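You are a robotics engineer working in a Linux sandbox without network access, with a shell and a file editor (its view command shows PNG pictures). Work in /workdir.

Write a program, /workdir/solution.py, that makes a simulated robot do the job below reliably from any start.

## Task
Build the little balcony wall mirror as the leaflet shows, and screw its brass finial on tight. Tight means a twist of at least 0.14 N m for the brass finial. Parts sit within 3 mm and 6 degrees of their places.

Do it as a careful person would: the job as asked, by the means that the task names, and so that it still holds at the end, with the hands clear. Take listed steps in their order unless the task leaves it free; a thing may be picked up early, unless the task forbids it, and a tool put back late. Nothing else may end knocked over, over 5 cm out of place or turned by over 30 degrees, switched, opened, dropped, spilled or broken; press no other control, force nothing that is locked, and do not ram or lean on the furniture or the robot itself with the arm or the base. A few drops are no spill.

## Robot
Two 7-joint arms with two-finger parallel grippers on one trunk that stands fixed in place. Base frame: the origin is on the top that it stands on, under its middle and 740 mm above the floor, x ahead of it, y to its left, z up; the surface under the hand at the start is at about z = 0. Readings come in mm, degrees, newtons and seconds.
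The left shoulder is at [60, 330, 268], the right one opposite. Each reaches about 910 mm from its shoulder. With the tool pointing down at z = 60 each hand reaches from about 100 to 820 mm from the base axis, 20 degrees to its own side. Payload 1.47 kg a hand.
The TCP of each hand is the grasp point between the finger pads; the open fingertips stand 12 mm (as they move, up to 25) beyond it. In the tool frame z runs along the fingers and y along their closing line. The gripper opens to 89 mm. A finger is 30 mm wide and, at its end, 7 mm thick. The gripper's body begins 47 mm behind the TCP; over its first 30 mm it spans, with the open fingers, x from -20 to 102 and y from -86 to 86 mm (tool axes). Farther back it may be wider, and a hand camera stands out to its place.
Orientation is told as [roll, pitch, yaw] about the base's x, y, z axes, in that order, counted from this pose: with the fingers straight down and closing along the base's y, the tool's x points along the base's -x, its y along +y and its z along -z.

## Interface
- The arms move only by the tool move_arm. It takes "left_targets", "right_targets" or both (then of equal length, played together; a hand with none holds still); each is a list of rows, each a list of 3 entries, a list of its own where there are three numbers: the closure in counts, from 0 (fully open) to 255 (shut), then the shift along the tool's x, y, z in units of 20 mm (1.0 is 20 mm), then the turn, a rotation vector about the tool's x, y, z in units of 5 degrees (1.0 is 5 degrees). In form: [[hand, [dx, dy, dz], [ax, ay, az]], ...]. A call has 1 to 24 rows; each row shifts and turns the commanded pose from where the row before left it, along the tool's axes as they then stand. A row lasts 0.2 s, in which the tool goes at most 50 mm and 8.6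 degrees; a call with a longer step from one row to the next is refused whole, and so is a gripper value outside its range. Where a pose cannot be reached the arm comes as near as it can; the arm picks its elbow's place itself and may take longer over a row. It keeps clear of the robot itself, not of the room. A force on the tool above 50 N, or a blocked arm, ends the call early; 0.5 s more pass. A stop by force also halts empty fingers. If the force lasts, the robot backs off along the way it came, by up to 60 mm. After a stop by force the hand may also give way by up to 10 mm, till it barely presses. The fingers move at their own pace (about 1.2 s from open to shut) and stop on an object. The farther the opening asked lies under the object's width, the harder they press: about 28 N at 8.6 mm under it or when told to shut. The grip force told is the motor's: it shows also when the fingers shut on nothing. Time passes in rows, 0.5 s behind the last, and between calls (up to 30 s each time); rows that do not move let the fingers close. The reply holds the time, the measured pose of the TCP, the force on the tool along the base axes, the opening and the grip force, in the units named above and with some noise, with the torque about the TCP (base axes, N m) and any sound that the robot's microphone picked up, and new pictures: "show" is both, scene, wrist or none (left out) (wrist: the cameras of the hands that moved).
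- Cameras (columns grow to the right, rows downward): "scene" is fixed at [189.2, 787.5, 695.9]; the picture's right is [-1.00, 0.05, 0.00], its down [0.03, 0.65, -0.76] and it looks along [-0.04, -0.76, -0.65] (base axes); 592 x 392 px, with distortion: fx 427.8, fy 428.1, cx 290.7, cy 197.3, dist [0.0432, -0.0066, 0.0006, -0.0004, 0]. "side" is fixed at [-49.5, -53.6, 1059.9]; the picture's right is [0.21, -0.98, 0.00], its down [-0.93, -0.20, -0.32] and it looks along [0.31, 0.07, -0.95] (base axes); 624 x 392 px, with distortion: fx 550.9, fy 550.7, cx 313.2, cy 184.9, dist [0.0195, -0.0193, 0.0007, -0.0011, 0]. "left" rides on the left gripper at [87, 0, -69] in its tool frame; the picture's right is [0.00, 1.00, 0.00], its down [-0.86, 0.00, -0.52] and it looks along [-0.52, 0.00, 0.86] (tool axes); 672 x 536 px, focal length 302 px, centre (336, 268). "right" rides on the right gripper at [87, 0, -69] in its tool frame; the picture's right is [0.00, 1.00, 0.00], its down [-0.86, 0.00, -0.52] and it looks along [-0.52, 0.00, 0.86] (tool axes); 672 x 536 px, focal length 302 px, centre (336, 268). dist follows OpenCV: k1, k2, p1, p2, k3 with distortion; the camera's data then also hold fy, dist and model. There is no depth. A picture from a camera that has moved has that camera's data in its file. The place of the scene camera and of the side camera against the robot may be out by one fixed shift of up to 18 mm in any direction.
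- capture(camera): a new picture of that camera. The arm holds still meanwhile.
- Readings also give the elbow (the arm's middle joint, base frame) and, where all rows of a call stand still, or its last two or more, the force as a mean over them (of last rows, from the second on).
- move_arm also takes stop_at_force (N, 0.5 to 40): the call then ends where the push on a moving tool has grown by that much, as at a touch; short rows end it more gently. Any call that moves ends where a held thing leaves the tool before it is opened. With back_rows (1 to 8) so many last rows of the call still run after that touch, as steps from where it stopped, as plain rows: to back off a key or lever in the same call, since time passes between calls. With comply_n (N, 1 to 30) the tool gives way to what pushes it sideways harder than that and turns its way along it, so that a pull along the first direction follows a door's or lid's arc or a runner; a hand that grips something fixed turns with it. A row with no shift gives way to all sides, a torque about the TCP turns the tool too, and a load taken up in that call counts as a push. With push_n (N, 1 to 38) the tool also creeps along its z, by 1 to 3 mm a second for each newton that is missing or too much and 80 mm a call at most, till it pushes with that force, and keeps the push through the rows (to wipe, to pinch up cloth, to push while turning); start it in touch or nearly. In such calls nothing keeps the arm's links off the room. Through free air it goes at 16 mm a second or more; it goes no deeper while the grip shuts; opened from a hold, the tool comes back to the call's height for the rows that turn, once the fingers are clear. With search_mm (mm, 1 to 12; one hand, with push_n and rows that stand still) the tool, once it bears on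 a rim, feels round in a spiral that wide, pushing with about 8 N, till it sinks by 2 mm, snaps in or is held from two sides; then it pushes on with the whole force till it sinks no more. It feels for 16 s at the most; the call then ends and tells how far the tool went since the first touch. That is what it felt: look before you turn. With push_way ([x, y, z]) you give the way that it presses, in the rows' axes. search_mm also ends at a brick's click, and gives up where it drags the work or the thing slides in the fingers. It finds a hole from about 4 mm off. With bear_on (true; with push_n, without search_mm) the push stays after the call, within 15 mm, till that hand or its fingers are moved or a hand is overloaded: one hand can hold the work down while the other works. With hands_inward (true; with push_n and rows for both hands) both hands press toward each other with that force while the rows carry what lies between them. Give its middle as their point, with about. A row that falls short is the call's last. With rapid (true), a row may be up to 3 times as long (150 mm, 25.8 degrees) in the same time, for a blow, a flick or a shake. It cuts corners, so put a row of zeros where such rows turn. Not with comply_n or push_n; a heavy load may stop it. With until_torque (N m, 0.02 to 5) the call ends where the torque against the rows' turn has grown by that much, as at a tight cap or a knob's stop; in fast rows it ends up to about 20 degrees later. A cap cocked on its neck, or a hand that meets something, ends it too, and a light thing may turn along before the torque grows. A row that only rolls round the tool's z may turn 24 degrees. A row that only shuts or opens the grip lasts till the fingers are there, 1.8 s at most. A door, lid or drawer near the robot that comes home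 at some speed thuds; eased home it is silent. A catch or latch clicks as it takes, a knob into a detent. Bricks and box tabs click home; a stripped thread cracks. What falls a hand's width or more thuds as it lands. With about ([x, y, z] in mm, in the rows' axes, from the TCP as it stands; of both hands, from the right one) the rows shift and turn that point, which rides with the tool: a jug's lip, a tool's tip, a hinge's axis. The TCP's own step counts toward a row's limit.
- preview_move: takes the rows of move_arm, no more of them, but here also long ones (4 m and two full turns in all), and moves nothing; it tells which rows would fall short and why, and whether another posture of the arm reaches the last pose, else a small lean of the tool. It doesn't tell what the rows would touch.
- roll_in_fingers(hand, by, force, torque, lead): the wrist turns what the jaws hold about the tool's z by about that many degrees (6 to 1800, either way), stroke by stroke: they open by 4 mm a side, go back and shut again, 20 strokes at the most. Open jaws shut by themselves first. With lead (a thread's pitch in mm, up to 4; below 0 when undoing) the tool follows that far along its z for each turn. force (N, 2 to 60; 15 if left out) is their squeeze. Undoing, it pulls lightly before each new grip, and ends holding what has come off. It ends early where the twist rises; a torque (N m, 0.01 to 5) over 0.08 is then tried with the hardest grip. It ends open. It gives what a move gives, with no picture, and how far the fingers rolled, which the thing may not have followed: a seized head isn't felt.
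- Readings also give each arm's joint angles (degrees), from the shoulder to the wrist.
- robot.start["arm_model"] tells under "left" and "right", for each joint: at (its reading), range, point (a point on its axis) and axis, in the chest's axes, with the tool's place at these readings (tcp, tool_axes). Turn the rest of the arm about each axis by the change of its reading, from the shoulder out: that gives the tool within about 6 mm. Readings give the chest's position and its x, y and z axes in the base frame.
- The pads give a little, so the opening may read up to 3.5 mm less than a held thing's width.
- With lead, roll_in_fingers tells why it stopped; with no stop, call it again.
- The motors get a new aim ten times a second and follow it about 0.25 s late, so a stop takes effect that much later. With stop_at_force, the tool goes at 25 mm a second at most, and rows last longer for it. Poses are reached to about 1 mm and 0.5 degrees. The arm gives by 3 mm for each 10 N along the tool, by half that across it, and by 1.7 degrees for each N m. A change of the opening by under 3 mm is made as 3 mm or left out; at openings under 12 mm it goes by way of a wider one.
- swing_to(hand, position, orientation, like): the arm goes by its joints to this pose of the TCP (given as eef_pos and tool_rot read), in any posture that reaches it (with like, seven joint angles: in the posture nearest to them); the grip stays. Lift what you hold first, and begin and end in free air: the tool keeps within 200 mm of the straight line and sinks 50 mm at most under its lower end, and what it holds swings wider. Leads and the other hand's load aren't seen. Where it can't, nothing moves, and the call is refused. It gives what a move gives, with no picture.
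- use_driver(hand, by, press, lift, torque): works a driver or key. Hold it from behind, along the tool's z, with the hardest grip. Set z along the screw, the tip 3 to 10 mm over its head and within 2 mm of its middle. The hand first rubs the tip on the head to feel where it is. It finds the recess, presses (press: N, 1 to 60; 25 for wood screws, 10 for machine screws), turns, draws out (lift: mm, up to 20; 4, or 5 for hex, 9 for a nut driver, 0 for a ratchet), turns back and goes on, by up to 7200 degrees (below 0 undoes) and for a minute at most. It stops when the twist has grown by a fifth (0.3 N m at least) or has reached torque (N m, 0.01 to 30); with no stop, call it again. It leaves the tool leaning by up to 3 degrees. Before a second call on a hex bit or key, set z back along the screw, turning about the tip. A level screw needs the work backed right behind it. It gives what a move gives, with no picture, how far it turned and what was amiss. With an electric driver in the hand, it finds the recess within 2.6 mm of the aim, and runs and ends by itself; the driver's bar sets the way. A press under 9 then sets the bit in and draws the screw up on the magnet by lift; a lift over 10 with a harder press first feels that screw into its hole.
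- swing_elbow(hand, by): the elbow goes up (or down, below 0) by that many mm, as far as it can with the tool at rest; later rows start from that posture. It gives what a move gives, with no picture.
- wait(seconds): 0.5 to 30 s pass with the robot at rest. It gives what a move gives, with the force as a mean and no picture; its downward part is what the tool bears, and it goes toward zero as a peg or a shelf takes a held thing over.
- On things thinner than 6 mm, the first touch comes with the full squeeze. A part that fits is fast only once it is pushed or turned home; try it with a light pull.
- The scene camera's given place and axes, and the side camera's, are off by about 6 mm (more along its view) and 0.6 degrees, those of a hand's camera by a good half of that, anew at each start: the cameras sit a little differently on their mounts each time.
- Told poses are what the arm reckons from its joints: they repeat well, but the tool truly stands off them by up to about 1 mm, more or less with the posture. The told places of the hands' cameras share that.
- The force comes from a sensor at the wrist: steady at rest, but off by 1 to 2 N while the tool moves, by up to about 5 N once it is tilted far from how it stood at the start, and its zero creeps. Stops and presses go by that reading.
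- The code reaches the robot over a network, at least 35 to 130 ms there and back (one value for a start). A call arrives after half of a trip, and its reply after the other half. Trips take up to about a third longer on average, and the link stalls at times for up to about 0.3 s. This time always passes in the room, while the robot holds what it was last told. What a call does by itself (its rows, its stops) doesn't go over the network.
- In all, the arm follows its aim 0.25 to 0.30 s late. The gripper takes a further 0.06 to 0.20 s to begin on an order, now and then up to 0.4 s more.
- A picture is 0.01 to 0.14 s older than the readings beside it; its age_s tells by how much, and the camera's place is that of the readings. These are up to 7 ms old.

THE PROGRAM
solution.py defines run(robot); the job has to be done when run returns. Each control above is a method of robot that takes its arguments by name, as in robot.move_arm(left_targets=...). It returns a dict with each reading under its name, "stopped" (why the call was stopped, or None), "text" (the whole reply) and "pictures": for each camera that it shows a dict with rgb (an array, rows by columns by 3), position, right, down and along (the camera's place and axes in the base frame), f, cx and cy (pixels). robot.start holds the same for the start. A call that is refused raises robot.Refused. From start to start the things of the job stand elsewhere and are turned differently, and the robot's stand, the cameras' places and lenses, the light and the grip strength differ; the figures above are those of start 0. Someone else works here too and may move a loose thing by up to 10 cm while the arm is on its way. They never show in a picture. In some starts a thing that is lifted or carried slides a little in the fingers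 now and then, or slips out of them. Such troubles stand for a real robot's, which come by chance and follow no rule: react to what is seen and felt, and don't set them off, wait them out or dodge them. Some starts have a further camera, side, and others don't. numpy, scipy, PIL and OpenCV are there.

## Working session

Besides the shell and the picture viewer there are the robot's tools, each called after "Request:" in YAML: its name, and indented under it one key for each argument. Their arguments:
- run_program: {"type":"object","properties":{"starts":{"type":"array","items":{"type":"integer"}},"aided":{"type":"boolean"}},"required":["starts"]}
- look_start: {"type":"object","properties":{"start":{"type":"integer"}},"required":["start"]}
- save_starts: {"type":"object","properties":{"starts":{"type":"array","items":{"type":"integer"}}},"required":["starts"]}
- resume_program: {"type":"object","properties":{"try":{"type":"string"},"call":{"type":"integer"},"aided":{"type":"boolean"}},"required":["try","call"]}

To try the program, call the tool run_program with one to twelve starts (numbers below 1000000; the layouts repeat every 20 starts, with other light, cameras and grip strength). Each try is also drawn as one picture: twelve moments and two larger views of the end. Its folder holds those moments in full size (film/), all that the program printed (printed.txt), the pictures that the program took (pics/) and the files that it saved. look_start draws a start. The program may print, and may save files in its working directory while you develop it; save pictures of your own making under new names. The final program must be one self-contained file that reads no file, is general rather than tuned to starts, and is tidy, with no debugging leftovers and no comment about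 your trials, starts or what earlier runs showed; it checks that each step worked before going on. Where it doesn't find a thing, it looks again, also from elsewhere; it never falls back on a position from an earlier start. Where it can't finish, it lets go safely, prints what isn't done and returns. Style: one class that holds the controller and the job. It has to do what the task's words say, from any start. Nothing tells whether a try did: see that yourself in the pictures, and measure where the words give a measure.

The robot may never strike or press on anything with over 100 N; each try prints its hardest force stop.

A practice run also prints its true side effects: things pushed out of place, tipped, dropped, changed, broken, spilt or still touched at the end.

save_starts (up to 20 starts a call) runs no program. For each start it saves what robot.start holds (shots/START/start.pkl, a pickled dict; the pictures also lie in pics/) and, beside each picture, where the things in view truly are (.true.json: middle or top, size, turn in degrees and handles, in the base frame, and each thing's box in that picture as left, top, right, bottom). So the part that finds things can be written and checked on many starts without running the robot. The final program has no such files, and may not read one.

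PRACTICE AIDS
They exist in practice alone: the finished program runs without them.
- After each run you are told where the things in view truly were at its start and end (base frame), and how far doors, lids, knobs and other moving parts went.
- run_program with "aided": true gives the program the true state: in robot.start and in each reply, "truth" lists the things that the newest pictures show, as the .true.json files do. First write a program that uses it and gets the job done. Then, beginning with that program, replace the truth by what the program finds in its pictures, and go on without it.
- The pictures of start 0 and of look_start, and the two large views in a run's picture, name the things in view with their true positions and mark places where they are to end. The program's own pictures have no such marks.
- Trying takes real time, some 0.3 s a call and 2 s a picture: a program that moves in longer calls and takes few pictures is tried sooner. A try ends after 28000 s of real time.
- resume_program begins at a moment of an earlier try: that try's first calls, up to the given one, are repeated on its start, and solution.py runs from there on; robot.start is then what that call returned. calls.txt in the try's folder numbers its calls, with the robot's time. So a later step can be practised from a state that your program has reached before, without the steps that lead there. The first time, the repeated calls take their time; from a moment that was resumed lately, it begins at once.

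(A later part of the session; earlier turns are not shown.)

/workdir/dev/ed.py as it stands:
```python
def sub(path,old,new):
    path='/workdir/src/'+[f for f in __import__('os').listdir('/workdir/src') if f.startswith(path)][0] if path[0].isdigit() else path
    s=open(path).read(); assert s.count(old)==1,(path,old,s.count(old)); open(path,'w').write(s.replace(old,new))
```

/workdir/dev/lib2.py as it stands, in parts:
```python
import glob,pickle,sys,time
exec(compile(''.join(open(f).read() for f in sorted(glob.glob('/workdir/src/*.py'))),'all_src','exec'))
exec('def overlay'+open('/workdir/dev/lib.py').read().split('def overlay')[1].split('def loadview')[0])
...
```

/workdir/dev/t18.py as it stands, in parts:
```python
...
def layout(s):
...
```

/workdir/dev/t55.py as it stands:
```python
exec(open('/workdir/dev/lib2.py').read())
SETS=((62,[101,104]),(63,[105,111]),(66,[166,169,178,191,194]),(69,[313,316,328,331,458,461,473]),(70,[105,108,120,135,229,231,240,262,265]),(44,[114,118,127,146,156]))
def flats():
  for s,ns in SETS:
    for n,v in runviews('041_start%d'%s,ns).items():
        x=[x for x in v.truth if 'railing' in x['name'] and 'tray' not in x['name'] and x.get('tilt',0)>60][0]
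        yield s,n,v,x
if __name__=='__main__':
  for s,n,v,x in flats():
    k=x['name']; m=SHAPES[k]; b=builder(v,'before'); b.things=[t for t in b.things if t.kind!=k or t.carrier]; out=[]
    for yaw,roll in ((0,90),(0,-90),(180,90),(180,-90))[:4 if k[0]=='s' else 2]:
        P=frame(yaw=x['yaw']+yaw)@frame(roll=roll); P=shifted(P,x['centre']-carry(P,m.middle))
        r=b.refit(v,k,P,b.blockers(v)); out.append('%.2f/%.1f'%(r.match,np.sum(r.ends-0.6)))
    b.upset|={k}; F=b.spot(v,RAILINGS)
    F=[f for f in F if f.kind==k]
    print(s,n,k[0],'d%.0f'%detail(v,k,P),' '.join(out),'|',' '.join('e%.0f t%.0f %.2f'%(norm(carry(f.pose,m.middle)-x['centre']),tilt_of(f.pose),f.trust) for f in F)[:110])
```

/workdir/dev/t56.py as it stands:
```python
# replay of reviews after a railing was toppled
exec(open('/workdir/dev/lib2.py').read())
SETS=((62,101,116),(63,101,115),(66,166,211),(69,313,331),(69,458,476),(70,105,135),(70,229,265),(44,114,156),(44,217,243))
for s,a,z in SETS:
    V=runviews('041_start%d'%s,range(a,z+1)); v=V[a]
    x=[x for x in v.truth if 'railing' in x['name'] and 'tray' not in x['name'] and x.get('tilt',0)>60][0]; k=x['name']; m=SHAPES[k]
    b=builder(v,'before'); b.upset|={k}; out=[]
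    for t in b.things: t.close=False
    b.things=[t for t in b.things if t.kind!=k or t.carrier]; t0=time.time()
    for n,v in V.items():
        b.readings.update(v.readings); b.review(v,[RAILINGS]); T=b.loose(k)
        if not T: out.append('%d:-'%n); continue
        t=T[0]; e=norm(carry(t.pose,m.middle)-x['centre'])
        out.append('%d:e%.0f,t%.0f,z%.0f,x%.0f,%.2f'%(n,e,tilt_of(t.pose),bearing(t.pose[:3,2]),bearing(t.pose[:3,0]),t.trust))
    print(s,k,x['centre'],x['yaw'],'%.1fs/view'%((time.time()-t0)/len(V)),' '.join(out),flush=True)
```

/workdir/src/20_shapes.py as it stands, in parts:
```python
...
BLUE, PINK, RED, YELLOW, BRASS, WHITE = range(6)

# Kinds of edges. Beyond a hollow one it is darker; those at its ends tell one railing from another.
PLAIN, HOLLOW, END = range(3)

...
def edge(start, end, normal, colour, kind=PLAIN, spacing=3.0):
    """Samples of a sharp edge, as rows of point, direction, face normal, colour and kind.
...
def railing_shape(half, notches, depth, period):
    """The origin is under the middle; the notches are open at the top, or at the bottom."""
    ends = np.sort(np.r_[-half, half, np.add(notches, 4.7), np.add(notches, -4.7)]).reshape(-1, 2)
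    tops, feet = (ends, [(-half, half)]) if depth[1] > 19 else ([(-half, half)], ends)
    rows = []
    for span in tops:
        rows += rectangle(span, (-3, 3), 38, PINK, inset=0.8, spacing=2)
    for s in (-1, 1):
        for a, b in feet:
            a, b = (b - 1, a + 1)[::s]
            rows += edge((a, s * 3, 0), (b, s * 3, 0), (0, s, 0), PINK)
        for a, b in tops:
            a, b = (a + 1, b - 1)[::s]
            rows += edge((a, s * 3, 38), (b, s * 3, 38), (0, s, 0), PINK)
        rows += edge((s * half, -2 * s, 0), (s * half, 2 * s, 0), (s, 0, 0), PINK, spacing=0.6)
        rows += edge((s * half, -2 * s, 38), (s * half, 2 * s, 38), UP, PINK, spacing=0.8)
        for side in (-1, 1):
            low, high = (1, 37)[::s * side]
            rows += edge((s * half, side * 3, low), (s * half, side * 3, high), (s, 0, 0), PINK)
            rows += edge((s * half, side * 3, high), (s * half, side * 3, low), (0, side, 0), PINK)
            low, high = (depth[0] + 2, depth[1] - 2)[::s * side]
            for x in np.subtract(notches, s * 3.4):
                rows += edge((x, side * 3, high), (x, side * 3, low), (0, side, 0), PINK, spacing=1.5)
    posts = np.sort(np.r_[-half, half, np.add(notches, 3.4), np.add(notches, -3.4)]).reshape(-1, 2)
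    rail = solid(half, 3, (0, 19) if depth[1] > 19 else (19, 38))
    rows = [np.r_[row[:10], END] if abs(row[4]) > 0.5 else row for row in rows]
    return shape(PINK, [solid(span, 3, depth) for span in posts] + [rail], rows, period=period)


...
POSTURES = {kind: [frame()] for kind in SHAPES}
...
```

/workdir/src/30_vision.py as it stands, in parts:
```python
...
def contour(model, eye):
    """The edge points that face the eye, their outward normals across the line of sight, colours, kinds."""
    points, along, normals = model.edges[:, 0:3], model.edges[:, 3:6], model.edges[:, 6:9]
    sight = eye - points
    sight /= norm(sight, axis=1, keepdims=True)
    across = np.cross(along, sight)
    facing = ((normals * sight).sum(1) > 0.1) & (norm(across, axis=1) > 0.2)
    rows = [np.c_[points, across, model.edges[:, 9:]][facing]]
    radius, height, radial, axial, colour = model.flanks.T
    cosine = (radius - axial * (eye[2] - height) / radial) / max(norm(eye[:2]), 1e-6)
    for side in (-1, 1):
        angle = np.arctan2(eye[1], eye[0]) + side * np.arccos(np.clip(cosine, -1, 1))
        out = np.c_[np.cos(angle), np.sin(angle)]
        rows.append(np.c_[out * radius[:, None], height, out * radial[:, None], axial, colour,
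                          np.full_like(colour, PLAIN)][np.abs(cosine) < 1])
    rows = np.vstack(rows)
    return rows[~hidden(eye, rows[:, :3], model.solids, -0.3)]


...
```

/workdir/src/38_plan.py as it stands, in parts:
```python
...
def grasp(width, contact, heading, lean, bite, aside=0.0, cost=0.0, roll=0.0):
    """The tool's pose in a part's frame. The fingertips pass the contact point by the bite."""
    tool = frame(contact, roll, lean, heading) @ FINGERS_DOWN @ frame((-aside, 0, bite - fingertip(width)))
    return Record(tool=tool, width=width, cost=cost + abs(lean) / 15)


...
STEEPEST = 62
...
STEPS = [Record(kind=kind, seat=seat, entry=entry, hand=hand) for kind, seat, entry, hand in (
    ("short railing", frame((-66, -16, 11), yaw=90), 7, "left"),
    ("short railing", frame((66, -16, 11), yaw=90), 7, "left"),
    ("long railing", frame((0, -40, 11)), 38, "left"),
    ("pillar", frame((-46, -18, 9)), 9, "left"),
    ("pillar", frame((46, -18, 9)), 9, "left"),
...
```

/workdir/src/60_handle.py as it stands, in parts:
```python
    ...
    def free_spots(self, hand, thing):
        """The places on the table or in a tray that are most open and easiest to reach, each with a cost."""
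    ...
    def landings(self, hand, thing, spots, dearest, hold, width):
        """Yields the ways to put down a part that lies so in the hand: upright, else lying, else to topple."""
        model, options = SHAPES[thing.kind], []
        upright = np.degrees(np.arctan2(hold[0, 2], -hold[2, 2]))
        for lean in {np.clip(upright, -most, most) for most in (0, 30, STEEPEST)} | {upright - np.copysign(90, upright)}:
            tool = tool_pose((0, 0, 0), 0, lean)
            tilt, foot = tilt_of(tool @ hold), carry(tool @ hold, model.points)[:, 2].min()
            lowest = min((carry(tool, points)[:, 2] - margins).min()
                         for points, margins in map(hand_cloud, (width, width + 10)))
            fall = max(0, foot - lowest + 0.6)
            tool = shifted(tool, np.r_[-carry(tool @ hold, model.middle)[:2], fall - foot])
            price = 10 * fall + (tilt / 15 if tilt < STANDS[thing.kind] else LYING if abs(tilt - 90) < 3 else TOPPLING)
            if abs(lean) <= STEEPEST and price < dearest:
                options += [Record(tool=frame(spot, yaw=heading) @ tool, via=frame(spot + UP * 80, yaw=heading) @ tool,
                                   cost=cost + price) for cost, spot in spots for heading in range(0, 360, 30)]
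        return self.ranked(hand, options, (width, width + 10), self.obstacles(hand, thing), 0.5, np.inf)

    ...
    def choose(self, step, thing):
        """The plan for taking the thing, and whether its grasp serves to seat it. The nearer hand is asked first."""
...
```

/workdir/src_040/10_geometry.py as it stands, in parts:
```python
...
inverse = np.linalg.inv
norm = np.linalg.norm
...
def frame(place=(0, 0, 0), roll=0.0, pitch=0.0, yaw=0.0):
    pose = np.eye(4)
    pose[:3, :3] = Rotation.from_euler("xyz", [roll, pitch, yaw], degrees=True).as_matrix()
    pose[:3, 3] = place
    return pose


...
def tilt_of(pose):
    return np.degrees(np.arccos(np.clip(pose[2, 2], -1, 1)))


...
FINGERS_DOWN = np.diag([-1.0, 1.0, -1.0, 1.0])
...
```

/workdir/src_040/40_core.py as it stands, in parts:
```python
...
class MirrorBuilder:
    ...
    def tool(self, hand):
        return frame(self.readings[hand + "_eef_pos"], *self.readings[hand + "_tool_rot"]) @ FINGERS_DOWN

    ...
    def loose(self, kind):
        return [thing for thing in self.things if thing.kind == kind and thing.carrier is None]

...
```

```bash
cd /workdir; cat dev/prac.py; cat dev/sv.py; cat dev/lg.sh
```

```text
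# ---- practice wrapper (logging only)
import pickle,time,traceback
np.set_printoptions(precision=1,suppress=True,linewidth=200)
KIND={'mirror wall sill':'sill','short railing':'short railing','long railing':'long railing','turned pillar':'pillar','red canopy':'canopy','white dome':'dome','brass finial':'finial','balcony mirror leaflet':'leaflet','canopy tray':'canopy tray','railing tray':'railing tray'}
LOG=open('log.txt','w')
def log(*a): print(*a,file=LOG,flush=True)
def brief(p): return '%s y%.1f t%.1f'%(p[:3,3].round(1),bearing(p[:3,0]) if tilt_of(p)<45 or abs(p[2,0])<0.5 else bearing(p[:3,2]),tilt_of(p))
_fit=fit; FITS=[]
def fit(view,model,guess,pivot,spread,*a,**k):
    r=_fit(view,model,guess,pivot,spread,*a,**k); FITS.append(r); del FITS[:-60]; return r
class P(MirrorBuilder):
    n=0; views=None
    def call(self,control,**a):
        try: r=super().call(control,**a)
        except self.robot.Refused as e: log('   REFUSED',control,str(e)[:200]); raise
        self.n+=1
        h=a.get('hand') or ('left' if 'left_targets' in a else 'right')
        if control=='preview_move': 'every row' in r['text'] or 'another posture' in r['text'] or log('   #%d preview'%self.n,h,r['text'].split('row 1:')[-1][:80])
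        elif control!='capture' and ('short' in r['text'] or (r['stopped'] and 'as much as was asked' not in r['stopped']) or set(a)-{'left_targets','right_targets','hand','position','orientation','like','stop_at_force','push_n'} or 'sound' in r['text'].lower() or 'hear' in r['text'].lower()):
            log('   #%d t%.0f'%(self.n,r['time']),control,{k:v for k,v in a.items() if 'targets' not in k and k not in('hand','position','orientation','like')},'->',np.array(r[h+'_eef_pos']),'F',np.array(r[h+'_force']),'gap',r[h+'_finger_gap'],'|',r['stopped'],'|',' '.join(l for l in r['text'].split('\n') if not l.startswith(('left_','right_','time','chest','left joints','right joints','stopped')))[:260])
        return r
    def snap(self,hand):
        v=super().snap(hand); v.n=self.n
        self.views=self.views or {}
        self.views[self.n]=dict(camera=v.camera,focal=v.focal,centre=v.centre,tool=v.tool,gap=v.gap,hand=hand,gains=np.median(self.casts[hand],axis=0),truth=self.readings.get('truth'),readings={k:x for k,x in self.readings.items() if k.startswith(('left_','right_'))},before=[(t.kind,self.place_of(t),t.carrier,t.trust) for t in self.things])
        self.last=self.n
        return v
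    def note(self,view):
        self.views[view.n]['after']=[(t.kind,self.place_of(t),t.carrier,t.trust) for t in self.things]; self.views[view.n]['camera']=view.camera
    def review(self,view,*a,**k):
        t0=time.process_time(); super().review(view,*a,**k); self.note(view)
        if not (a or k): log('#%d review %s %.1fs:'%(view.n,view.hand,time.process_time()-t0),' '.join('%s%s:%.2f%s'%(t.kind[:3],t.kind.split()[-1][0],t.trust,self.err(t,view)) for t in sorted(self.things,key=lambda t:list(SHAPES).index(t.kind)) if not t.carrier))
    def err(self,t,view):
        tr=[x for x in self.views[view.n]['truth'] or [] if KIND.get(x['name'])==t.kind]
        if not tr or t.kind=='leaflet': return ''
        m=SHAPES[t.kind]; pts=surface(m.solids,400.); c=carry(self.place_of(t),(pts.min(0)+pts.max(0))/2)
        x=min(tr,key=lambda x:norm(c-x['centre'])); e=norm(c-x['centre']); dy=wrapped(bearing(self.place_of(t)[:3,0])-x['yaw']) if m.period else 0
        if m.period==180: dy=wrapped(2*dy)/2
        dt=tilt_of(self.place_of(t))-x.get('tilt',0)
        return '(e%.0f,%.0f,%.0f)'%(e,dy,dt) if e>2.5 or abs(dy)>2.5 or abs(dt)>5 else ''
    def survey(self,hand):
        super().survey(hand); log('calibrated',hand,untwist(self.mounts[hand]).round(1).tolist(),'sill',brief(self.sill.pose),'table',self.table_end)
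    def stash(self,name):
        pickle.dump({k:getattr(self,k) for k in ('things','mounts','casts','closures','upset','out_of_reach','arms','n','steps_done','table_end')},open('state_%s.pkl'%name,'wb')); log('STASH',name,'call',self.n)
    def restore(self,run,name):
        self.__dict__.update(pickle.load(open('/workdir/runs/%s/state_%s.pkl'%(run,name),'rb'))); self.call('wait',seconds=0.5)
    def save(self):
        pickle.dump(self.views,open('views.pkl','wb'))
    def leads_on(self,hand,step,pose):
        t0=time.process_time(); r=super().leads_on(hand,step,pose); log('leads_on',r,brief(pose),'%.1fs'%(time.process_time()-t0)); return r
    def plan_grasp(self,hand,step,thing,*a):
        t0=time.process_time(); n=self.n; p=super().plan_grasp(hand,step,thing,*a)
        log('plan',hand,'land' if a[0] else 'seat',thing.kind,brief(thing.pose),'%.1fs %d previews'%(time.process_time()-t0,self.n-n),p and ('cost %.1f tool %s hd %.0f lean %.0f local %s'%(p.cost,p.tool[:3,3],bearing(p.tool[:3,1])-90,np.degrees(np.arcsin(p.tool[2,0])),p.grasp.tool[:3,3])))
        return p
    def check_hold(self,view):
        t=self.load(view.hand)
        old=t.pose; del FITS[:]
        try: super().check_hold(view)
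        finally:
            self.note(view)
            log('#%d hold'%view.n,t.kind,' '.join('m%.2f s%.2f'%(r.match,r.seen) for r in FITS[:2]),'wide%.2f'%max(r.match for r in FITS[2:]) if FITS[2:] else '',untwist(t.pose@inverse(old)).round(1).tolist(),'gap',view.gap)
    def show_hold(self,hand):
        t=self.load(hand); old=t.pose; del FITS[:]
        super().show_hold(hand); f=max(FITS,key=lambda r:r.hits)
        log('#%d SHOW'%self.last,t.kind,'m%.2f s%.2f'%(f.match,f.seen),untwist(t.pose@inverse(old)).round(1).tolist())
    def hand_over(self,hand):
        t=self.load(hand); log('#%d HANDOVER'%self.n,hand); super().hand_over(hand); log('#%d HANDED'%self.n,t.hand,t.width)
    def shows_seated(self,view,thing):
        r=super().shows_seated(view,thing); self.note(view); f=FITS[-1]
        log('#%d SEAT'%view.n,thing.kind,r,'m%.2f s%.2f'%(f.match,f.seen),f.change.round(1).tolist()); return r
    def add(self,step):
        i=[j for j,x in enumerate(STEPS) if x is step][0]
        if i not in self.stashed: self.stash(i); self.stashed=self.stashed+(i,)
        log('==== STEP',i,step.kind,'t%.0f'%self.readings['time']); super().add(step)
    stashed=()
    def recover(self):
        log('SETBACK #%d'%self.n,traceback.format_exc().strip().split('\n')[-1],'|',' '.join(f.name for f in traceback.extract_tb(__import__('sys').exc_info()[2])[1:])); super().recover()
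    def stroke(self,hand,step,finial,arc):
        p=self.tool(hand)
        try: super().stroke(hand,step,finial,arc)
        finally: log('TORQUE %.2f'%finial.twist,finial.beyond,self.yaws(),self.fol,'#%d arc'%self.n,arc,'from',p[:3,3].round(1),'hd %.0f'%heading_of(p),'left %.1f'%(finial.pose[2,3]-167.3),'z',self.zs[:1],self.zs[-2:],'F %.1f %.1f'%(max(self.fs+(0,)),np.mean(self.fs or 0)),' '.join(self.rolls)); self.rolls=self.zs=self.fs=()
    def track(self,view,thing):
        old=thing.pose; r=super().track(view,thing)
        if thing.kind=='sill' and self.load(view.hand): log('#%d sill'%view.n,r,'%.2f'%thing.trust,untwist(inverse(old)@thing.pose).round(2).tolist(),'z%.2f'%thing.pose[2,3])
        return r
    def spin(self,hand,c,*a,**k):
        super().spin(hand,c,*a,**k); r=self.readings; self.rolls=self.rolls+(('%.0f:'%a[0] if a[0]!=15 else '')+'%.0f'%(100*r[hand+'_torque'][2]),); self.zs+=(r[hand+'_eef_pos'][2],); self.fs+=(norm(r[hand+'_force'][:2]),)
    rolls=zs=fs=()
    def yaws(self):
        T={x['name']:x for x in self.readings.get('truth') or []}
        try: return 'sill %s %.0f rel %.0f'%(T['mirror wall sill']['centre'][:2],T['mirror wall sill']['yaw'],wrapped(T['mirror wall sill']['yaw']-T['brass finial']['yaw']))
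        except KeyError: return ''
    def follow(self,hand,finial):
        old=self.sill.pose
        try: super().follow(hand,finial)
        finally:
            T={x['name']:x for x in self.readings.get('truth') or []}; f=FITS[-1]
            self.fol='fol m%.2f s%.2f %s'%(f.match,f.seen,f.change[:3].round(1).tolist())
    fol=''
    def start_thread(self,hand,step):
        self.stash('thread'); super().start_thread(hand,step)
    def press_down(self,hand,goal,*a,**k):
        r=super().press_down(hand,goal,*a,**k); log('PRESS',self.load(hand).kind,'short %.1f'%r,'at',self.tool(hand)[:3,3].round(2).tolist(),'F',self.readings[hand+'_force'],'T',self.readings[hand+'_torque'],'#%d'%self.n); return r
# show views: run n1,n2,.. kinds [full]
exec(open('/workdir/dev/lib2.py').read())
ims=[]
args=sys.argv[1:]; full='full' in args; args=[a for a in args if a!='full']
size=(740,600)
if args[0][0]=='x': size=tuple(map(int,args[0][1:].split(','))); args=args[1:]
for run,ns,kinds in zip(args[::3],args[1::3],args[2::3]):
    ns=[int(x) for x in ns.split(',')]; V=runviews(run,ns)
    for n in ns:
        v=V[n]; b=builder(v,'after')
        th=[t for t in b.things if t.kind in kinds.split(',') or (t.carrier in SIDES and 'held' in kinds)]
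        ims.append(show(b,v,th,size,'%s #%d'%(v.run,n),full=full))
sheet(ims,min(len(ims),1500//size[0]))
#!/bin/sh
# lg.sh run [from-pattern] [lines]
sed -n "/${2:-==== STEP}/,\$p" /workdir/runs/$1/log.txt | grep -v " review \|^    [ ~^]*[~^]$\|^  File\|^    [a-z]" | sed 's/ T \[[^]]*\]//' | cut -c1-${W:-170} | head -${3:-60}
```

```bash
cd /workdir; cp -r src src_042a; cat > /tmp/e.py <<'E'
exec(open('/workdir/dev/ed.py').read())
sub('60','''        for lean in {np.clip(upright, -most, most) for most in (0, 30, STEEPEST)} | {upright - np.copysign(90, upright)}:
''','''        lying = upright - np.copysign(90, upright)
        for lean in {lying, *(np.clip(upright, -most, most) for most in (0, 30, STEEPEST))}:
''')
sub('20','''# Kinds of edges. Beyond a hollow one it is darker; those at its ends tell one railing from another.
PLAIN, HOLLOW, END = range(3)''','''# Kinds of edges. Beyond a hollow one it is darker, those at its ends tell one railing from another,
# and a painted one shows well only face on.
PLAIN, HOLLOW, END, PAINTED = range(4)''')
sub('20','''            rows += edge((a, s * 3, 0), (b, s * 3, 0), (0, s, 0), PINK)
''','''            rows += edge((a, s * 3, 0), (b, s * 3, 0), (0, s, 0), PINK)
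            rows += edge((b, s * 3, 8.2), (a, s * 3, 8.2), (0, s, 0), PINK, PAINTED, 2)
            rows += edge((a, s * 3, 10.4), (b, s * 3, 10.4), (0, s, 0), PINK, PAINTED, 2)
''')
sub('20','''            rows += edge((a, s * 3, 38), (b, s * 3, 38), (0, s, 0), PINK)
''','''            rows += edge((a, s * 3, 38), (b, s * 3, 38), (0, s, 0), PINK)
            rows += edge((a, s * 3, 34.3), (b, s * 3, 34.3), (0, s, 0), PINK, PAINTED, 2)
''')
sub('30','''    facing = ((normals * sight).sum(1) > 0.1) & (norm(across, axis=1) > 0.2)
''','''    least = np.where(model.edges[:, 10] == PAINTED, 0.75, 0.1)
    facing = ((normals * sight).sum(1) > least) & (norm(across, axis=1) > 0.2)
''')
E
python3 dev/t55.py > /tmp/t55_old.txt 2>&1; python3 /tmp/e.py; python3 dev/t55.py > /tmp/t55_new.txt 2>&1; paste -d'\n' /tmp/t55_old.txt /tmp/t55_new.txt | cut -c1-170
```

```text
62 101 s d15 0.53/-4.2 0.44/-5.8 0.47/-5.7 0.50/-4.2 | e163 t0 0.69 e163 t0 0.65 e228 t0 0.56 e227 t0 0.58 e4 t90 0.65 e4 t90 0.60
62 101 s d15 0.74/-4.2 0.38/-6.4 0.37/-6.4 0.69/-4.2 | e163 t0 0.69 e163 t0 0.65 e228 t0 0.56 e227 t0 0.58 e1 t90 0.73 e1 t90 0.70
62 104 s d30 0.75/-1.1 0.49/-4.2 0.43/-4.2 0.66/-3.3 | e2 t90 0.75 e1 t90 0.66 e196 t90 0.56 e197 t90 0.54
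62 104 s d30 0.75/-1.1 0.49/-4.2 0.43/-4.2 0.66/-3.3 | e2 t90 0.75 e1 t90 0.66 e196 t90 0.56 e197 t90 0.54
63 105 s d16 0.51/-7.0 0.65/-4.2 0.66/-4.2 0.53/-7.4 | e384 t0 0.67 e1 t90 0.65 e308 t0 0.58 e384 t0 0.63 e2 t90 0.65 e308 t0 0.58 e1 t90 0.55 e1 t90 0.52
63 105 s d16 0.34/-4.9 0.74/-4.2 0.72/-4.2 0.34/-4.8 | e384 t0 0.67 e1 t90 0.73 e1 t90 0.73 e308 t0 0.58 e384 t0 0.63 e308 t0 0.58
63 111 s d16 0.43/0.0 0.60/0.0 0.50/0.0 0.46/0.0 | e21 t0 0.74 e35 t90 0.77 e35 t90 0.77 e21 t0 0.73 e307 t0 0.64 e307 t0 0.65 e382 t0 0.64 e382 t0 0.58 e35 t90 
63 111 s d16 0.42/0.0 0.76/0.0 0.70/0.0 0.43/0.0 | e21 t0 0.74 e35 t90 0.77 e35 t90 0.77 e21 t0 0.73 e307 t0 0.64 e307 t0 0.65 e1 t90 0.75 e382 t0 0.64 e1 t90 0.
66 166 l d17 0.58/-4.2 0.52/1.4 | e18 t0 0.57 e18 t0 0.57 e3 t90 0.57 e3 t90 0.54
66 166 l d17 0.50/-4.2 0.55/-4.4 | e18 t0 0.57 e18 t0 0.57 e2 t90 0.55 e5 t90 0.50
66 169 l d37 0.39/0.0 0.55/0.0 | e5 t90 0.57
66 169 l d37 0.42/0.0 0.79/0.0 | e1 t90 0.79
66 178 l d41 0.42/0.0 0.59/0.0 | e4 t90 0.54
66 178 l d41 0.40/0.0 0.80/0.0 | e1 t90 0.80
66 191 l d42 0.36/-4.2 0.54/2.8 | e22 t0 0.73 e22 t0 0.73
66 191 l d42 0.42/-3.2 0.77/2.8 | e1 t90 0.77 e22 t0 0.73 e22 t0 0.73
66 194 l d60 0.64/0.2 0.79/2.8 | e1 t90 0.65 e1 t90 0.79
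66 194 l d60 0.51/0.9 0.84/2.8 | e1 t90 0.84 e1 t90 0.51
69 313 s d15 0.57/2.8 0.62/2.8 0.51/2.8 0.60/2.8 | e40 t90 0.89 e40 t90 0.88 e41 t90 0.77 e41 t90 0.77 e268 t0 0.52 e264 t0 0.55 e24 t0 0.60 e24 t0 0.60 e183 t0 
69 313 s d15 0.47/2.8 0.76/1.0 0.72/1.6 0.48/2.8 | e40 t90 0.89 e40 t90 0.88 e41 t90 0.77 e41 t90 0.77 e1 t90 0.76 e268 t0 0.52 e264 t0 0.55 e1 t90 0.72 e24 t0 0
69 316 s d31 0.54/-2.6 0.73/0.8 0.64/0.8 0.55/-2.7 | e1 t90 0.73 e1 t90 0.64 e3 t90 0.55 e3 t90 0.54 e184 t0 0.59 e183 t0 0.55
69 316 s d31 0.54/-2.6 0.73/0.8 0.64/0.8 0.55/-2.7 | e1 t90 0.73 e1 t90 0.64 e3 t90 0.55 e3 t90 0.54 e184 t0 0.59 e183 t0 0.55
69 328 s d34 0.49/-4.2 0.71/2.1 0.61/2.0 0.35/-1.4 | e4 t90 0.63 e47 t90 0.80 e44 t90 0.71 e24 t0 0.58 e181 t0 0.58 e4 t90 0.50 e182 t0 0.53 e24 t0 0.52 e0 t90 0.6
69 328 s d34 0.46/-2.2 0.84/2.0 0.78/1.9 0.46/-1.1 | e0 t90 0.84 e0 t90 0.78 e47 t90 0.80 e44 t90 0.71 e24 t0 0.58 e181 t0 0.58 e182 t0 0.53 e24 t0 0.52
69 331 s d52 0.72/2.8 0.90/2.4 0.78/2.2 0.74/2.8 | e1 t90 0.90 e1 t90 0.78 e1 t90 0.74 e1 t90 0.72
69 331 s d52 0.65/2.8 0.91/2.3 0.80/2.2 0.70/2.8 | e1 t90 0.91 e1 t90 0.80 e1 t90 0.70 e1 t90 0.65
69 458 l d19 0.88/0.0 0.49/-0.1 | e3 t90 0.88
69 458 l d19 0.77/0.0 0.39/5.6 | e1 t90 0.77
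69 461 l d41 0.79/4.5 0.65/0.0 | e1 t90 0.79 e3 t91 0.65
69 461 l d41 0.79/4.5 0.65/0.0 | e1 t90 0.79 e3 t91 0.65
69 473 l d43 0.64/2.8 0.44/-4.2 | e21 t0 0.72 e21 t0 0.72
69 473 l d43 0.81/2.8 0.47/0.0 | e0 t90 0.81 e21 t0 0.72 e21 t0 0.72
70 105 s d14 0.44/-6.2 0.74/-4.2 0.66/-4.2 0.46/-5.3 | e3 t90 0.74 e153 t0 0.59 e232 t0 0.52 e230 t0 0.52 e3 t90 0.66 e152 t0 0.53
70 105 s d14 0.43/-8.3 0.71/-4.2 0.69/-4.2 0.44/-8.3 | e153 t0 0.59 e1 t90 0.71 e232 t0 0.52 e1 t90 0.69 e230 t0 0.52 e152 t0 0.53
70 108 s d30 0.57/0.0 0.70/-2.5 0.56/-5.1 0.64/0.0 | e1 t90 0.65 e1 t90 0.68 e1 t90 0.57 e1 t90 0.57
70 108 s d30 0.28/0.0 0.79/-3.5 0.69/-6.5 0.32/0.0 | e1 t90 0.78 e1 t90 0.69
70 120 s d33 0.50/-4.2 0.73/2.8 0.63/2.8 0.52/-4.2 | e0 t90 0.73 e0 t90 0.63 e0 t90 0.52 e45 t90 0.77 e45 t90 0.77 e152 t0 0.52 e0 t90 0.50 e152 t0 0.52
70 120 s d33 0.47/0.8 0.84/2.8 0.79/2.8 0.47/0.6 | e0 t90 0.84 e0 t90 0.79 e45 t90 0.77 e45 t90 0.77 e152 t0 0.52 e152 t0 0.52
70 135 s d49 0.69/2.8 0.90/2.8 0.77/2.8 0.71/2.8 | e1 t90 0.90 e1 t90 0.77 e1 t90 0.72 e1 t90 0.71
70 135 s d49 0.60/2.8 0.92/2.8 0.79/2.8 0.64/2.8 | e1 t90 0.91 e1 t90 0.79 e1 t90 0.66 e1 t90 0.60
70 229 l d18 0.57/-4.2 0.38/-5.6 | e2 t90 0.57
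70 229 l d18 0.52/-4.2 0.54/-4.5 | e1 t90 0.54 e3 t90 0.52
70 231 l d22 0.59/0.0 0.52/0.8 | 
70 231 l d22 0.40/0.0 0.51/-4.2 | 
70 240 l d39 0.43/1.0 0.59/0.0 | e3 t90 0.54
70 240 l d39 0.31/2.8 0.80/0.0 | e1 t90 0.80
70 262 l d42 0.44/-4.2 0.63/2.8 | 
70 262 l d42 0.50/2.8 0.81/2.8 | e1 t90 0.81
70 265 l d60 0.71/2.8 0.88/2.8 | e19 t90 0.60
70 265 l d60 0.56/2.8 0.91/2.8 | e7 t90 0.66
44 114 s d14 0.43/-5.8 0.56/-3.3 0.55/-3.3 0.46/-6.0 | e252 t0 0.59 e252 t0 0.55 e172 t0 0.57 e171 t0 0.55
44 114 s d14 0.32/-5.4 0.72/-4.2 0.71/-4.2 0.34/-5.4 | e252 t0 0.59 e252 t0 0.55 e172 t0 0.57 e171 t0 0.55
44 118 s d16 0.43/-7.2 0.62/-3.0 0.53/-3.1 0.44/-7.3 | e254 t0 0.63 e171 t0 0.62 e254 t0 0.64 e171 t0 0.59 e2 t90 0.62
44 118 s d16 0.30/-7.1 0.76/-4.2 0.72/-4.2 0.32/-6.7 | e254 t0 0.63 e171 t0 0.62 e254 t0 0.64 e171 t0 0.59 e1 t90 0.76 e1 t90 0.72
44 127 s d29 0.62/-6.9 0.77/-4.2 0.68/-4.2 0.63/-6.4 | e3 t90 0.77 e3 t90 0.68 e0 t90 0.63 e0 t90 0.62 e172 t0 0.61 e172 t0 0.58
44 127 s d29 0.60/-7.0 0.61/-3.6 0.50/-4.2 0.62/-6.4 | e3 t90 0.72 e3 t90 0.63 e0 t90 0.62 e0 t90 0.60 e172 t0 0.61 e172 t0 0.58
44 146 s d30 0.42/-4.2 0.64/2.7 0.54/2.1 0.36/0.8 | e40 t90 0.79 e40 t90 0.77 e40 t90 0.77 e39 t90 0.76 e172 t0 0.67 e23 t0 0.68 e172 t0 0.67 e23 t0 0.64 e1 t90 0
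44 146 s d30 0.38/-3.5 0.82/2.8 0.76/2.8 0.39/-3.5 | e40 t90 0.79 e40 t90 0.77 e40 t90 0.77 e39 t90 0.76 e172 t0 0.67 e23 t0 0.68 e172 t0 0.67 e23 t0 0.64 e0 t90 0
44 156 s d49 0.61/0.5 0.79/2.8 0.68/2.8 0.63/0.5 | e1 t90 0.78 e1 t90 0.67 e1 t90 0.62 e1 t90 0.60
44 156 s d49 0.51/0.5 0.83/2.8 0.74/2.8 0.55/0.4 | e1 t90 0.82 e1 t90 0.74 e1 t90 0.55 e1 t90 0.51
```

```bash
cd /workdir; (timeout 550 python3 dev/t56.py > /tmp/t56.txt 2>&1 &) ; timeout 550 python3 dev/t43.py 040_start60 040_start61 040_start62 040_start63 040_start64 040_start65 040_start66 040_start67 040_start68 040_start69 040_start70 040_start71; cat /tmp/t56.txt
```

```text
040_start60 - - - .S(59,0.89,1.4) .. .. .. .. ... ... ... ... ... ... ... ... | from false: ['..', '..'] 17s
040_start61 - - - S(60,0.74,0.8) .. .. .. ... ... ... ... ... ... ... ... | from false: ['..', '..'] 13s
040_start62 - - - .. ... ... ... ... ... ... ... ... ... ... ... ... | from false: ['...', '...'] 7s
040_start63 . . . .. .. .. .. .. ... ... ... ... ... ... ... ... | from false: ['..', '..'] 17s
040_start64 . . L(62,0.70,1.9) L(62,0.70,2.3) .. .. ... ... ... ... ... ... ... ... ... ... | from false: ['..', '..'] 18s
040_start65 - - - .S(61,0.76,1.9) .. .. ... ... ... ... ... ... ... ... ... ... | from false: ['.', '.'] 15s
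040_start66 - - - . .S(59,0.82,1.3) .S(59,0.82,1.3) .S(59,0.82,1.9) .. ... ... ... ... ... ... ... ... | from false: ['..', '..'] 12s
040_start67 - - - ... ... ... ... ... ... ... ... ... ... ... ... ... | from false: ['..', '..'] 9s
040_start68 - - - .. ... ... ... ... ... ... ... ... ... ... ... ... ... ... | from false: ['..', '...'] 14s
040_start69 - - - . . . . .S(61,0.62,0.6) ... ... ... ... ... ... ... ... | from false: ['..', '..f'] 9s
040_start70 - - - - ... ... ... ... ... ... ... ... ... ... ... ... | from false: ['..S(13,0.90,2.4)', '..S(13,0.84,1.4)'] 9s
040_start71 - - - .. ... ... ... ... ... ... ... ... ... ... ... ... | from false: ['..', '..'] 9s
62 short railing [386.0, 181.0, 3.0] 134.0 3.2s/view 101:e1,t90,z44,x134,0.73 104:e2,t90,z44,x134,0.75 108:e1,t90,z44,x134,0.85 112:e1,t90,z44,x134,0.85 116:e1,t90,z44,x134,0.85
63 short railing [266.0, 553.0, 3.0] -68.0 1.0s/view 101:- 103:- 105:e1,t90,z22,x-68,0.73 107:e2,t90,z22,x-68,0.73 109:e2,t90,z22,x-68,0.73 111:e1,t90,z22,x-68,0.76 113:e1,t90,z21,x-69,0.76 115:e3,t90,z22,x-68,0.78
66 long railing [520.0, 213.0, 3.0] 151.0 1.2s/view 166:e18,t0,z85,x-29,0.57 169:e1,t90,z-119,x-29,0.79 171:e1,t90,z-119,x-29,0.79 178:e1,t90,z-119,x-29,0.80 191:e1,t90,z-119,x-29,0.77 194:e1,t90,z-119,x-29,0.84 208:e1,t90,z-119,x-29,0.76 211:e1,t90,z-119,x-29,0.85
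69 short railing [378.0, 211.0, 3.0] -10.0 2.1s/view 313:e40,t90,z169,x64,0.89 316:e1,t90,z80,x-10,0.73 328:e0,t90,z80,x-10,0.84 331:e1,t90,z80,x-10,0.91
69 long railing [409.0, 192.0, 3.0] 79.0 1.0s/view 458:e1,t90,z-11,x79,0.77 461:e1,t90,z-11,x79,0.79 473:e0,t90,z-11,x79,0.81 476:e1,t90,z-11,x79,0.91
70 short railing [429.0, 175.0, 3.0] -122.0 2.3s/view 105:e1,t90,z-32,x-122,0.71 108:e1,t90,z-31,x-121,0.78 120:e0,t90,z-31,x-121,0.84 132:e1,t90,z-31,x-121,0.85 135:e1,t90,z-31,x-121,0.92
70 long railing [460.0, 128.0, 3.0] 27.0 0.5s/view 229:e1,t90,z118,x-152,0.54 231:e2,t90,z118,x-152,0.54 233:e2,t90,z118,x-152,0.80 235:e2,t90,z118,x-152,0.86 237:e1,t90,z118,x-152,0.86 240:e1,t90,z118,x-152,0.80 242:e1,t90,z118,x-152,0.80 244:e1,t90,z118,x-152,0.80 246:e2,t90,z118,x-152,0.80 248:e2,t90,z118,x-152,0.84 250:e1,t90,z118,x-152,0.84 262:e1,t90,z118,x-152,0.81 265:e0,t90,z118,x-152,0.92
44 short railing [346.0, 486.0, 3.0] 37.0 1.0s/view 114:- 116:e1,t90,z127,x37,0.73 118:e1,t90,z127,x37,0.76 120:e1,t90,z127,x37,0.82 122:e5,t90,z127,x37,0.82 124:e1,t90,z127,x37,0.82 127:e3,t90,z127,x37,0.72 129:e1,t90,z127,x37,0.75 131:e2,t90,z127,x37,0.75 133:e1,t90,z127,x37,0.77 135:e1,t90,z127,x37,0.82 137:e5,t90,z127,x37,0.82 139:e1,t90,z127,x37,0.82 146:e0,t90,z127,x37,0.82 153:e1,t90,z127,x37,0.83 156:e1,t90,z127,x37,0.82
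44 short railing [363.0, -504.0, 36.0] 60.0 0.2s/view 217:e0,t90,z60,x74,0.98 220:e0,t90,z60,x74,0.98 222:e0,t90,z60,x74,0.98 224:e0,t90,z60,x74,0.98 226:e0,t90,z60,x74,0.98 228:e0,t90,z60,x74,0.98 230:e0,t90,z60,x74,0.98 232:e0,t90,z60,x74,0.98 234:e0,t90,z60,x74,0.98 238:e0,t90,z60,x74,0.98 240:e0,t90,z60,x74,0.98 243:e2,t90,z59,x-92,0.70
```

```bash
cd /workdir; sed 's#/workdir/src/#/workdir/src_040/#' dev/lib2.py > /tmp/lib2_old.py; sed 's#/workdir/dev/lib2.py#/tmp/lib2_old.py#' dev/t43.py > /tmp/t43_old.py;  timeout 550 python3 /tmp/t43_old.py 040_start60 040_start61 040_start62 040_start63 040_start64 040_start65 040_start66 040_start67 040_start68 040_start69 040_start70 040_start71; cat dev/t30.py
```

```text
040_start60 - - - .S(59,0.89,1.4) .. .. .. .. ... ... ... ... ... ... ... ... | from false: ['..', '..'] 14s
040_start61 - - - S(60,0.74,0.8) .. .. .. ... ... ... ... ... ... ... ... | from false: ['..', '..'] 11s
040_start62 - - - .. ... ... ... ... ... ... ... ... ... ... ... ... | from false: ['...', '...'] 7s
040_start63 . . . .. .. .. .. .. ... ... ... ... ... ... ... ... | from false: ['..', '..'] 15s
040_start64 . . L(62,0.70,1.9) L(62,0.70,2.3) .. .. ... ... ... ... ... ... ... ... ... ... | from false: ['..', '..'] 14s
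040_start65 - - - .S(61,0.76,1.9) .. .. ... ... ... ... ... ... ... ... ... ... | from false: ['.', '.'] 11s
040_start66 - - - . .S(59,0.82,1.3) .S(59,0.82,1.3) .S(59,0.82,1.9) .. ... ... ... ... ... ... ... ... | from false: ['..', '..'] 10s
040_start67 - - - ... ... ... ... ... ... ... ... ... ... ... ... ... | from false: ['..', '..'] 7s
040_start68 - - - .. ... ... ... ... ... ... ... ... ... ... ... ... ... ... | from false: ['..', '...'] 12s
040_start69 - - - . . . . .S(61,0.62,0.6) ... ... ... ... ... ... ... ... | from false: ['..', '..f'] 8s
040_start70 - - - - ... ... ... ... ... ... ... ... ... ... ... ... | from false: ['..S(13,0.90,2.4)', '..S(13,0.84,1.4)'] 7s
040_start71 - - - .. ... ... ... ... ... ... ... ... ... ... ... ... | from false: ['..', '..'] 8s
# offline: plan + route for all steps
exec(open('/workdir/dev/t18.py').read().split("if __name__")[0])
END={4:-750,5:-750,6:-650,9:-650,1:-650,12:-650,13:-700,14:-650,15:-750,16:-780,17:-780,18:-780,2:-700,3:-780,7:-700,8:-750}
def put(b,h,P,j=None):
    j=joints_for(b.arms[h],P) if j is None else j
    b.readings[h+'_eef_pos']=P[:3,3]; b.readings[h+'_tool_rot']=Rotation.from_matrix((P@FINGERS_DOWN)[:3,:3]).as_euler('xyz',degrees=True); b.readings[h+'_joint angles']=j
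def go(b,h,G):
    t0=time.time()
    try: z,f,l=b.route(h,G,0)
    except RuntimeError:
        print('   NOWAY',h,b.tool(h)[:3,3],b.angles(h),G[:3,3],round(heading_of(G)),joints_for(b.arms[h],G))
        put(b,h,G); return 'NOWAY'
    a=f.pose[0,3]-b.tool(h)[0,3]; put(b,h,G,joints_for(b.arms[h],G,l.joints))
    return ('(%d+%.0f+%.0f)'%(z,a,l.pose[0,3]-G[0,3]) if a>1 or l.pose[0,3]-G[0,3]>1 or z>330 else '')+('!%.0fs'%(time.time()-t0) if time.time()-t0>5 else '')
def walk(b,first=0):
    out=[]; T0=time.time(); notes=[]
    def park(h):
        P=tool_pose((400,max(SIDES[h]*560,b.table_end+140),480),180)
        if apart(b.tool(h),P)[0]>10: r=go(b,h,P); 'NOWAY' in r and notes.append('parkNOWAY')
    b.park=park
    for i,st in enumerate(STEPS):
        th=b.loose(st.kind)[0]; o=''
        for rep in range(4 if i>=first else 0):
            try: p,direct=b.choose(st,th); h=p.hand
            except RuntimeError as e: o+='FAIL'; break
            park(OTHER[h]); b.readings[h+'_finger_gap']=p.grasp.width+16
            o+='%s%s%.0f'%(h[0],'' if direct else '*',p.cost)+go(b,h,shifted(p.tool,UP*110))
            hold=inverse(p.grasp.tool); th.carrier=h; old=th.pose; th.pose=hold; b.readings[h+'_finger_gap']=p.grasp.width; put(b,h,shifted(p.tool,UP*75),joints_for(b.arms[h],shifted(p.tool,UP*75),b.angles(h)))
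            if direct: L=next(b.seatings(h,st,th,hold,p.grasp.width,-1.5)); o+='a%d'%L.arc if i==7 else ''
            else:
                Ls=best_of(b.landings(h,th,b.free_spots(h,th),np.inf,hold,p.grasp.width),24)
                k=next((k for k,L in enumerate(Ls) if b.leads_on(h,st,L.tool@hold)),None); L=Ls[k or 0]; o+='[%s %s t%.0f]'%(k,(L.tool@hold)[:3,3].round().astype(int).tolist(),tilt_of(L.tool@hold))
            o+='>'+go(b,h,shifted(L.tool,UP*(st.entry+70 if direct else 80)))+' '
            if direct: break
            th.carrier=None; th.pose=b.settled(th.kind,L.tool@hold)
        out.append(o); th.carrier='sill'; th.pose=st.seat
    return '|'.join(out)+' %s %.0fs'%(notes or '',time.time()-T0)
if __name__=='__main__':
  for s in map(int,sys.argv[1].split(',')):
    b=layout(s); b.table_end=END.get(s,-700)
    print(s,walk(b,int(sys.argv[2]) if len(sys.argv)>2 else 0),flush=True)
```

```bash
cd /workdir; cat > dev/t57.py <<'E'
exec(open('/workdir/dev/t30.py').read().split("if __name__")[0])
for s,spot in ((4,(363,-504)),(0,(400,200)),(2,(420,-50))):
  for k,i in (('short railing',0),):
    for n,post in enumerate(POSTURES[k][1:]):
        b=layout(s); b.table_end=END.get(s,-700); th=b.loose(k)[0]
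        sp=b.free_spots('left',th)[0][1] if s!=4 else np.r_[spot,0]
        th.pose=frame(sp,yaw=40+70*n)@post; b.things=[t for t in b.things if t.kind!=k or t is th]
        b.park=lambda h:None; t0=time.time()
        try: p,direct=b.choose(STEPS[i],th)
        except RuntimeError as e: print(s,n,'FAIL',sp); continue
        hold=inverse(p.grasp.tool); L=p.sequels[0]
        print(s,n,sp,p.hand,direct,'w',p.grasp.width,'cost %.1f'%p.cost,'tool tilt %.0f'%tilt_of(p.tool@FINGERS_DOWN),'landing tilt %.0f'%tilt_of(L.tool@hold),'lean %.0f'%tilt_of(L.tool@FINGERS_DOWN),'%.1fs'%(time.time()-t0),flush=True)
E
timeout 550 python3 dev/t57.py
```

```text
Traceback (most recent call last):
  File "/workdir/dev/t57.py", line 1, in <module>
    exec(open('/workdir/dev/t30.py').read().split("if __name__")[0])
    ~~~~^^^^^^^^^^^^^^^^^^^^^^^^^^^^^^^^^^^^^^^^^^^^^^^^^^^^^^^^^^^^
  File "<string>", line 2
    exec(open('/workdir/dev/t18.py').read().split("
                                                  ^
SyntaxError: unterminated string literal (detected at line 2)
```

```bash
cd /workdir; sed -i '1s/.*/exec(open("\/workdir\/dev\/t30.py").read().split("\\nif __name__")[0])/' dev/t57.py; timeout 550 python3 dev/t57.py
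```

```text
4 0 [ 363 -504    0] right False w 38 cost 26.5 tool tilt 0 landing tilt 90 lean 0 0.3s
4 1 [ 363 -504    0] right False w 38 cost 26.6 tool tilt 0 landing tilt 90 lean 0 0.3s
4 2 FAIL [ 363 -504    0]
4 3 [ 363 -504    0] right False w 6 cost 7.1 tool tilt 55 landing tilt 0 lean 35 0.6s
0 0 [320. 560.   0.] left False w 38 cost 27.5 tool tilt 0 landing tilt 90 lean 0 0.3s
0 1 [320. 560.   0.] left False w 38 cost 27.9 tool tilt 0 landing tilt 90 lean 0 0.3s
0 2 [320. 560.   0.] left True w 6 cost 6.6 tool tilt 65 landing tilt 0 lean 25 0.1s
0 3 [320. 560.   0.] left False w 6 cost 10.8 tool tilt 55 landing tilt 0 lean 35 0.7s
2 0 [420. 260.   0.] left False w 38 cost 26.1 tool tilt 0 landing tilt 90 lean 0 0.2s
2 1 [420. 260.   0.] left False w 38 cost 26.1 tool tilt 0 landing tilt 90 lean 0 0.2s
2 2 FAIL [420. 260.   0.]
2 3 [420. 260.   0.] left False w 6 cost 6.6 tool tilt 55 landing tilt 0 lean 35 0.5s
```

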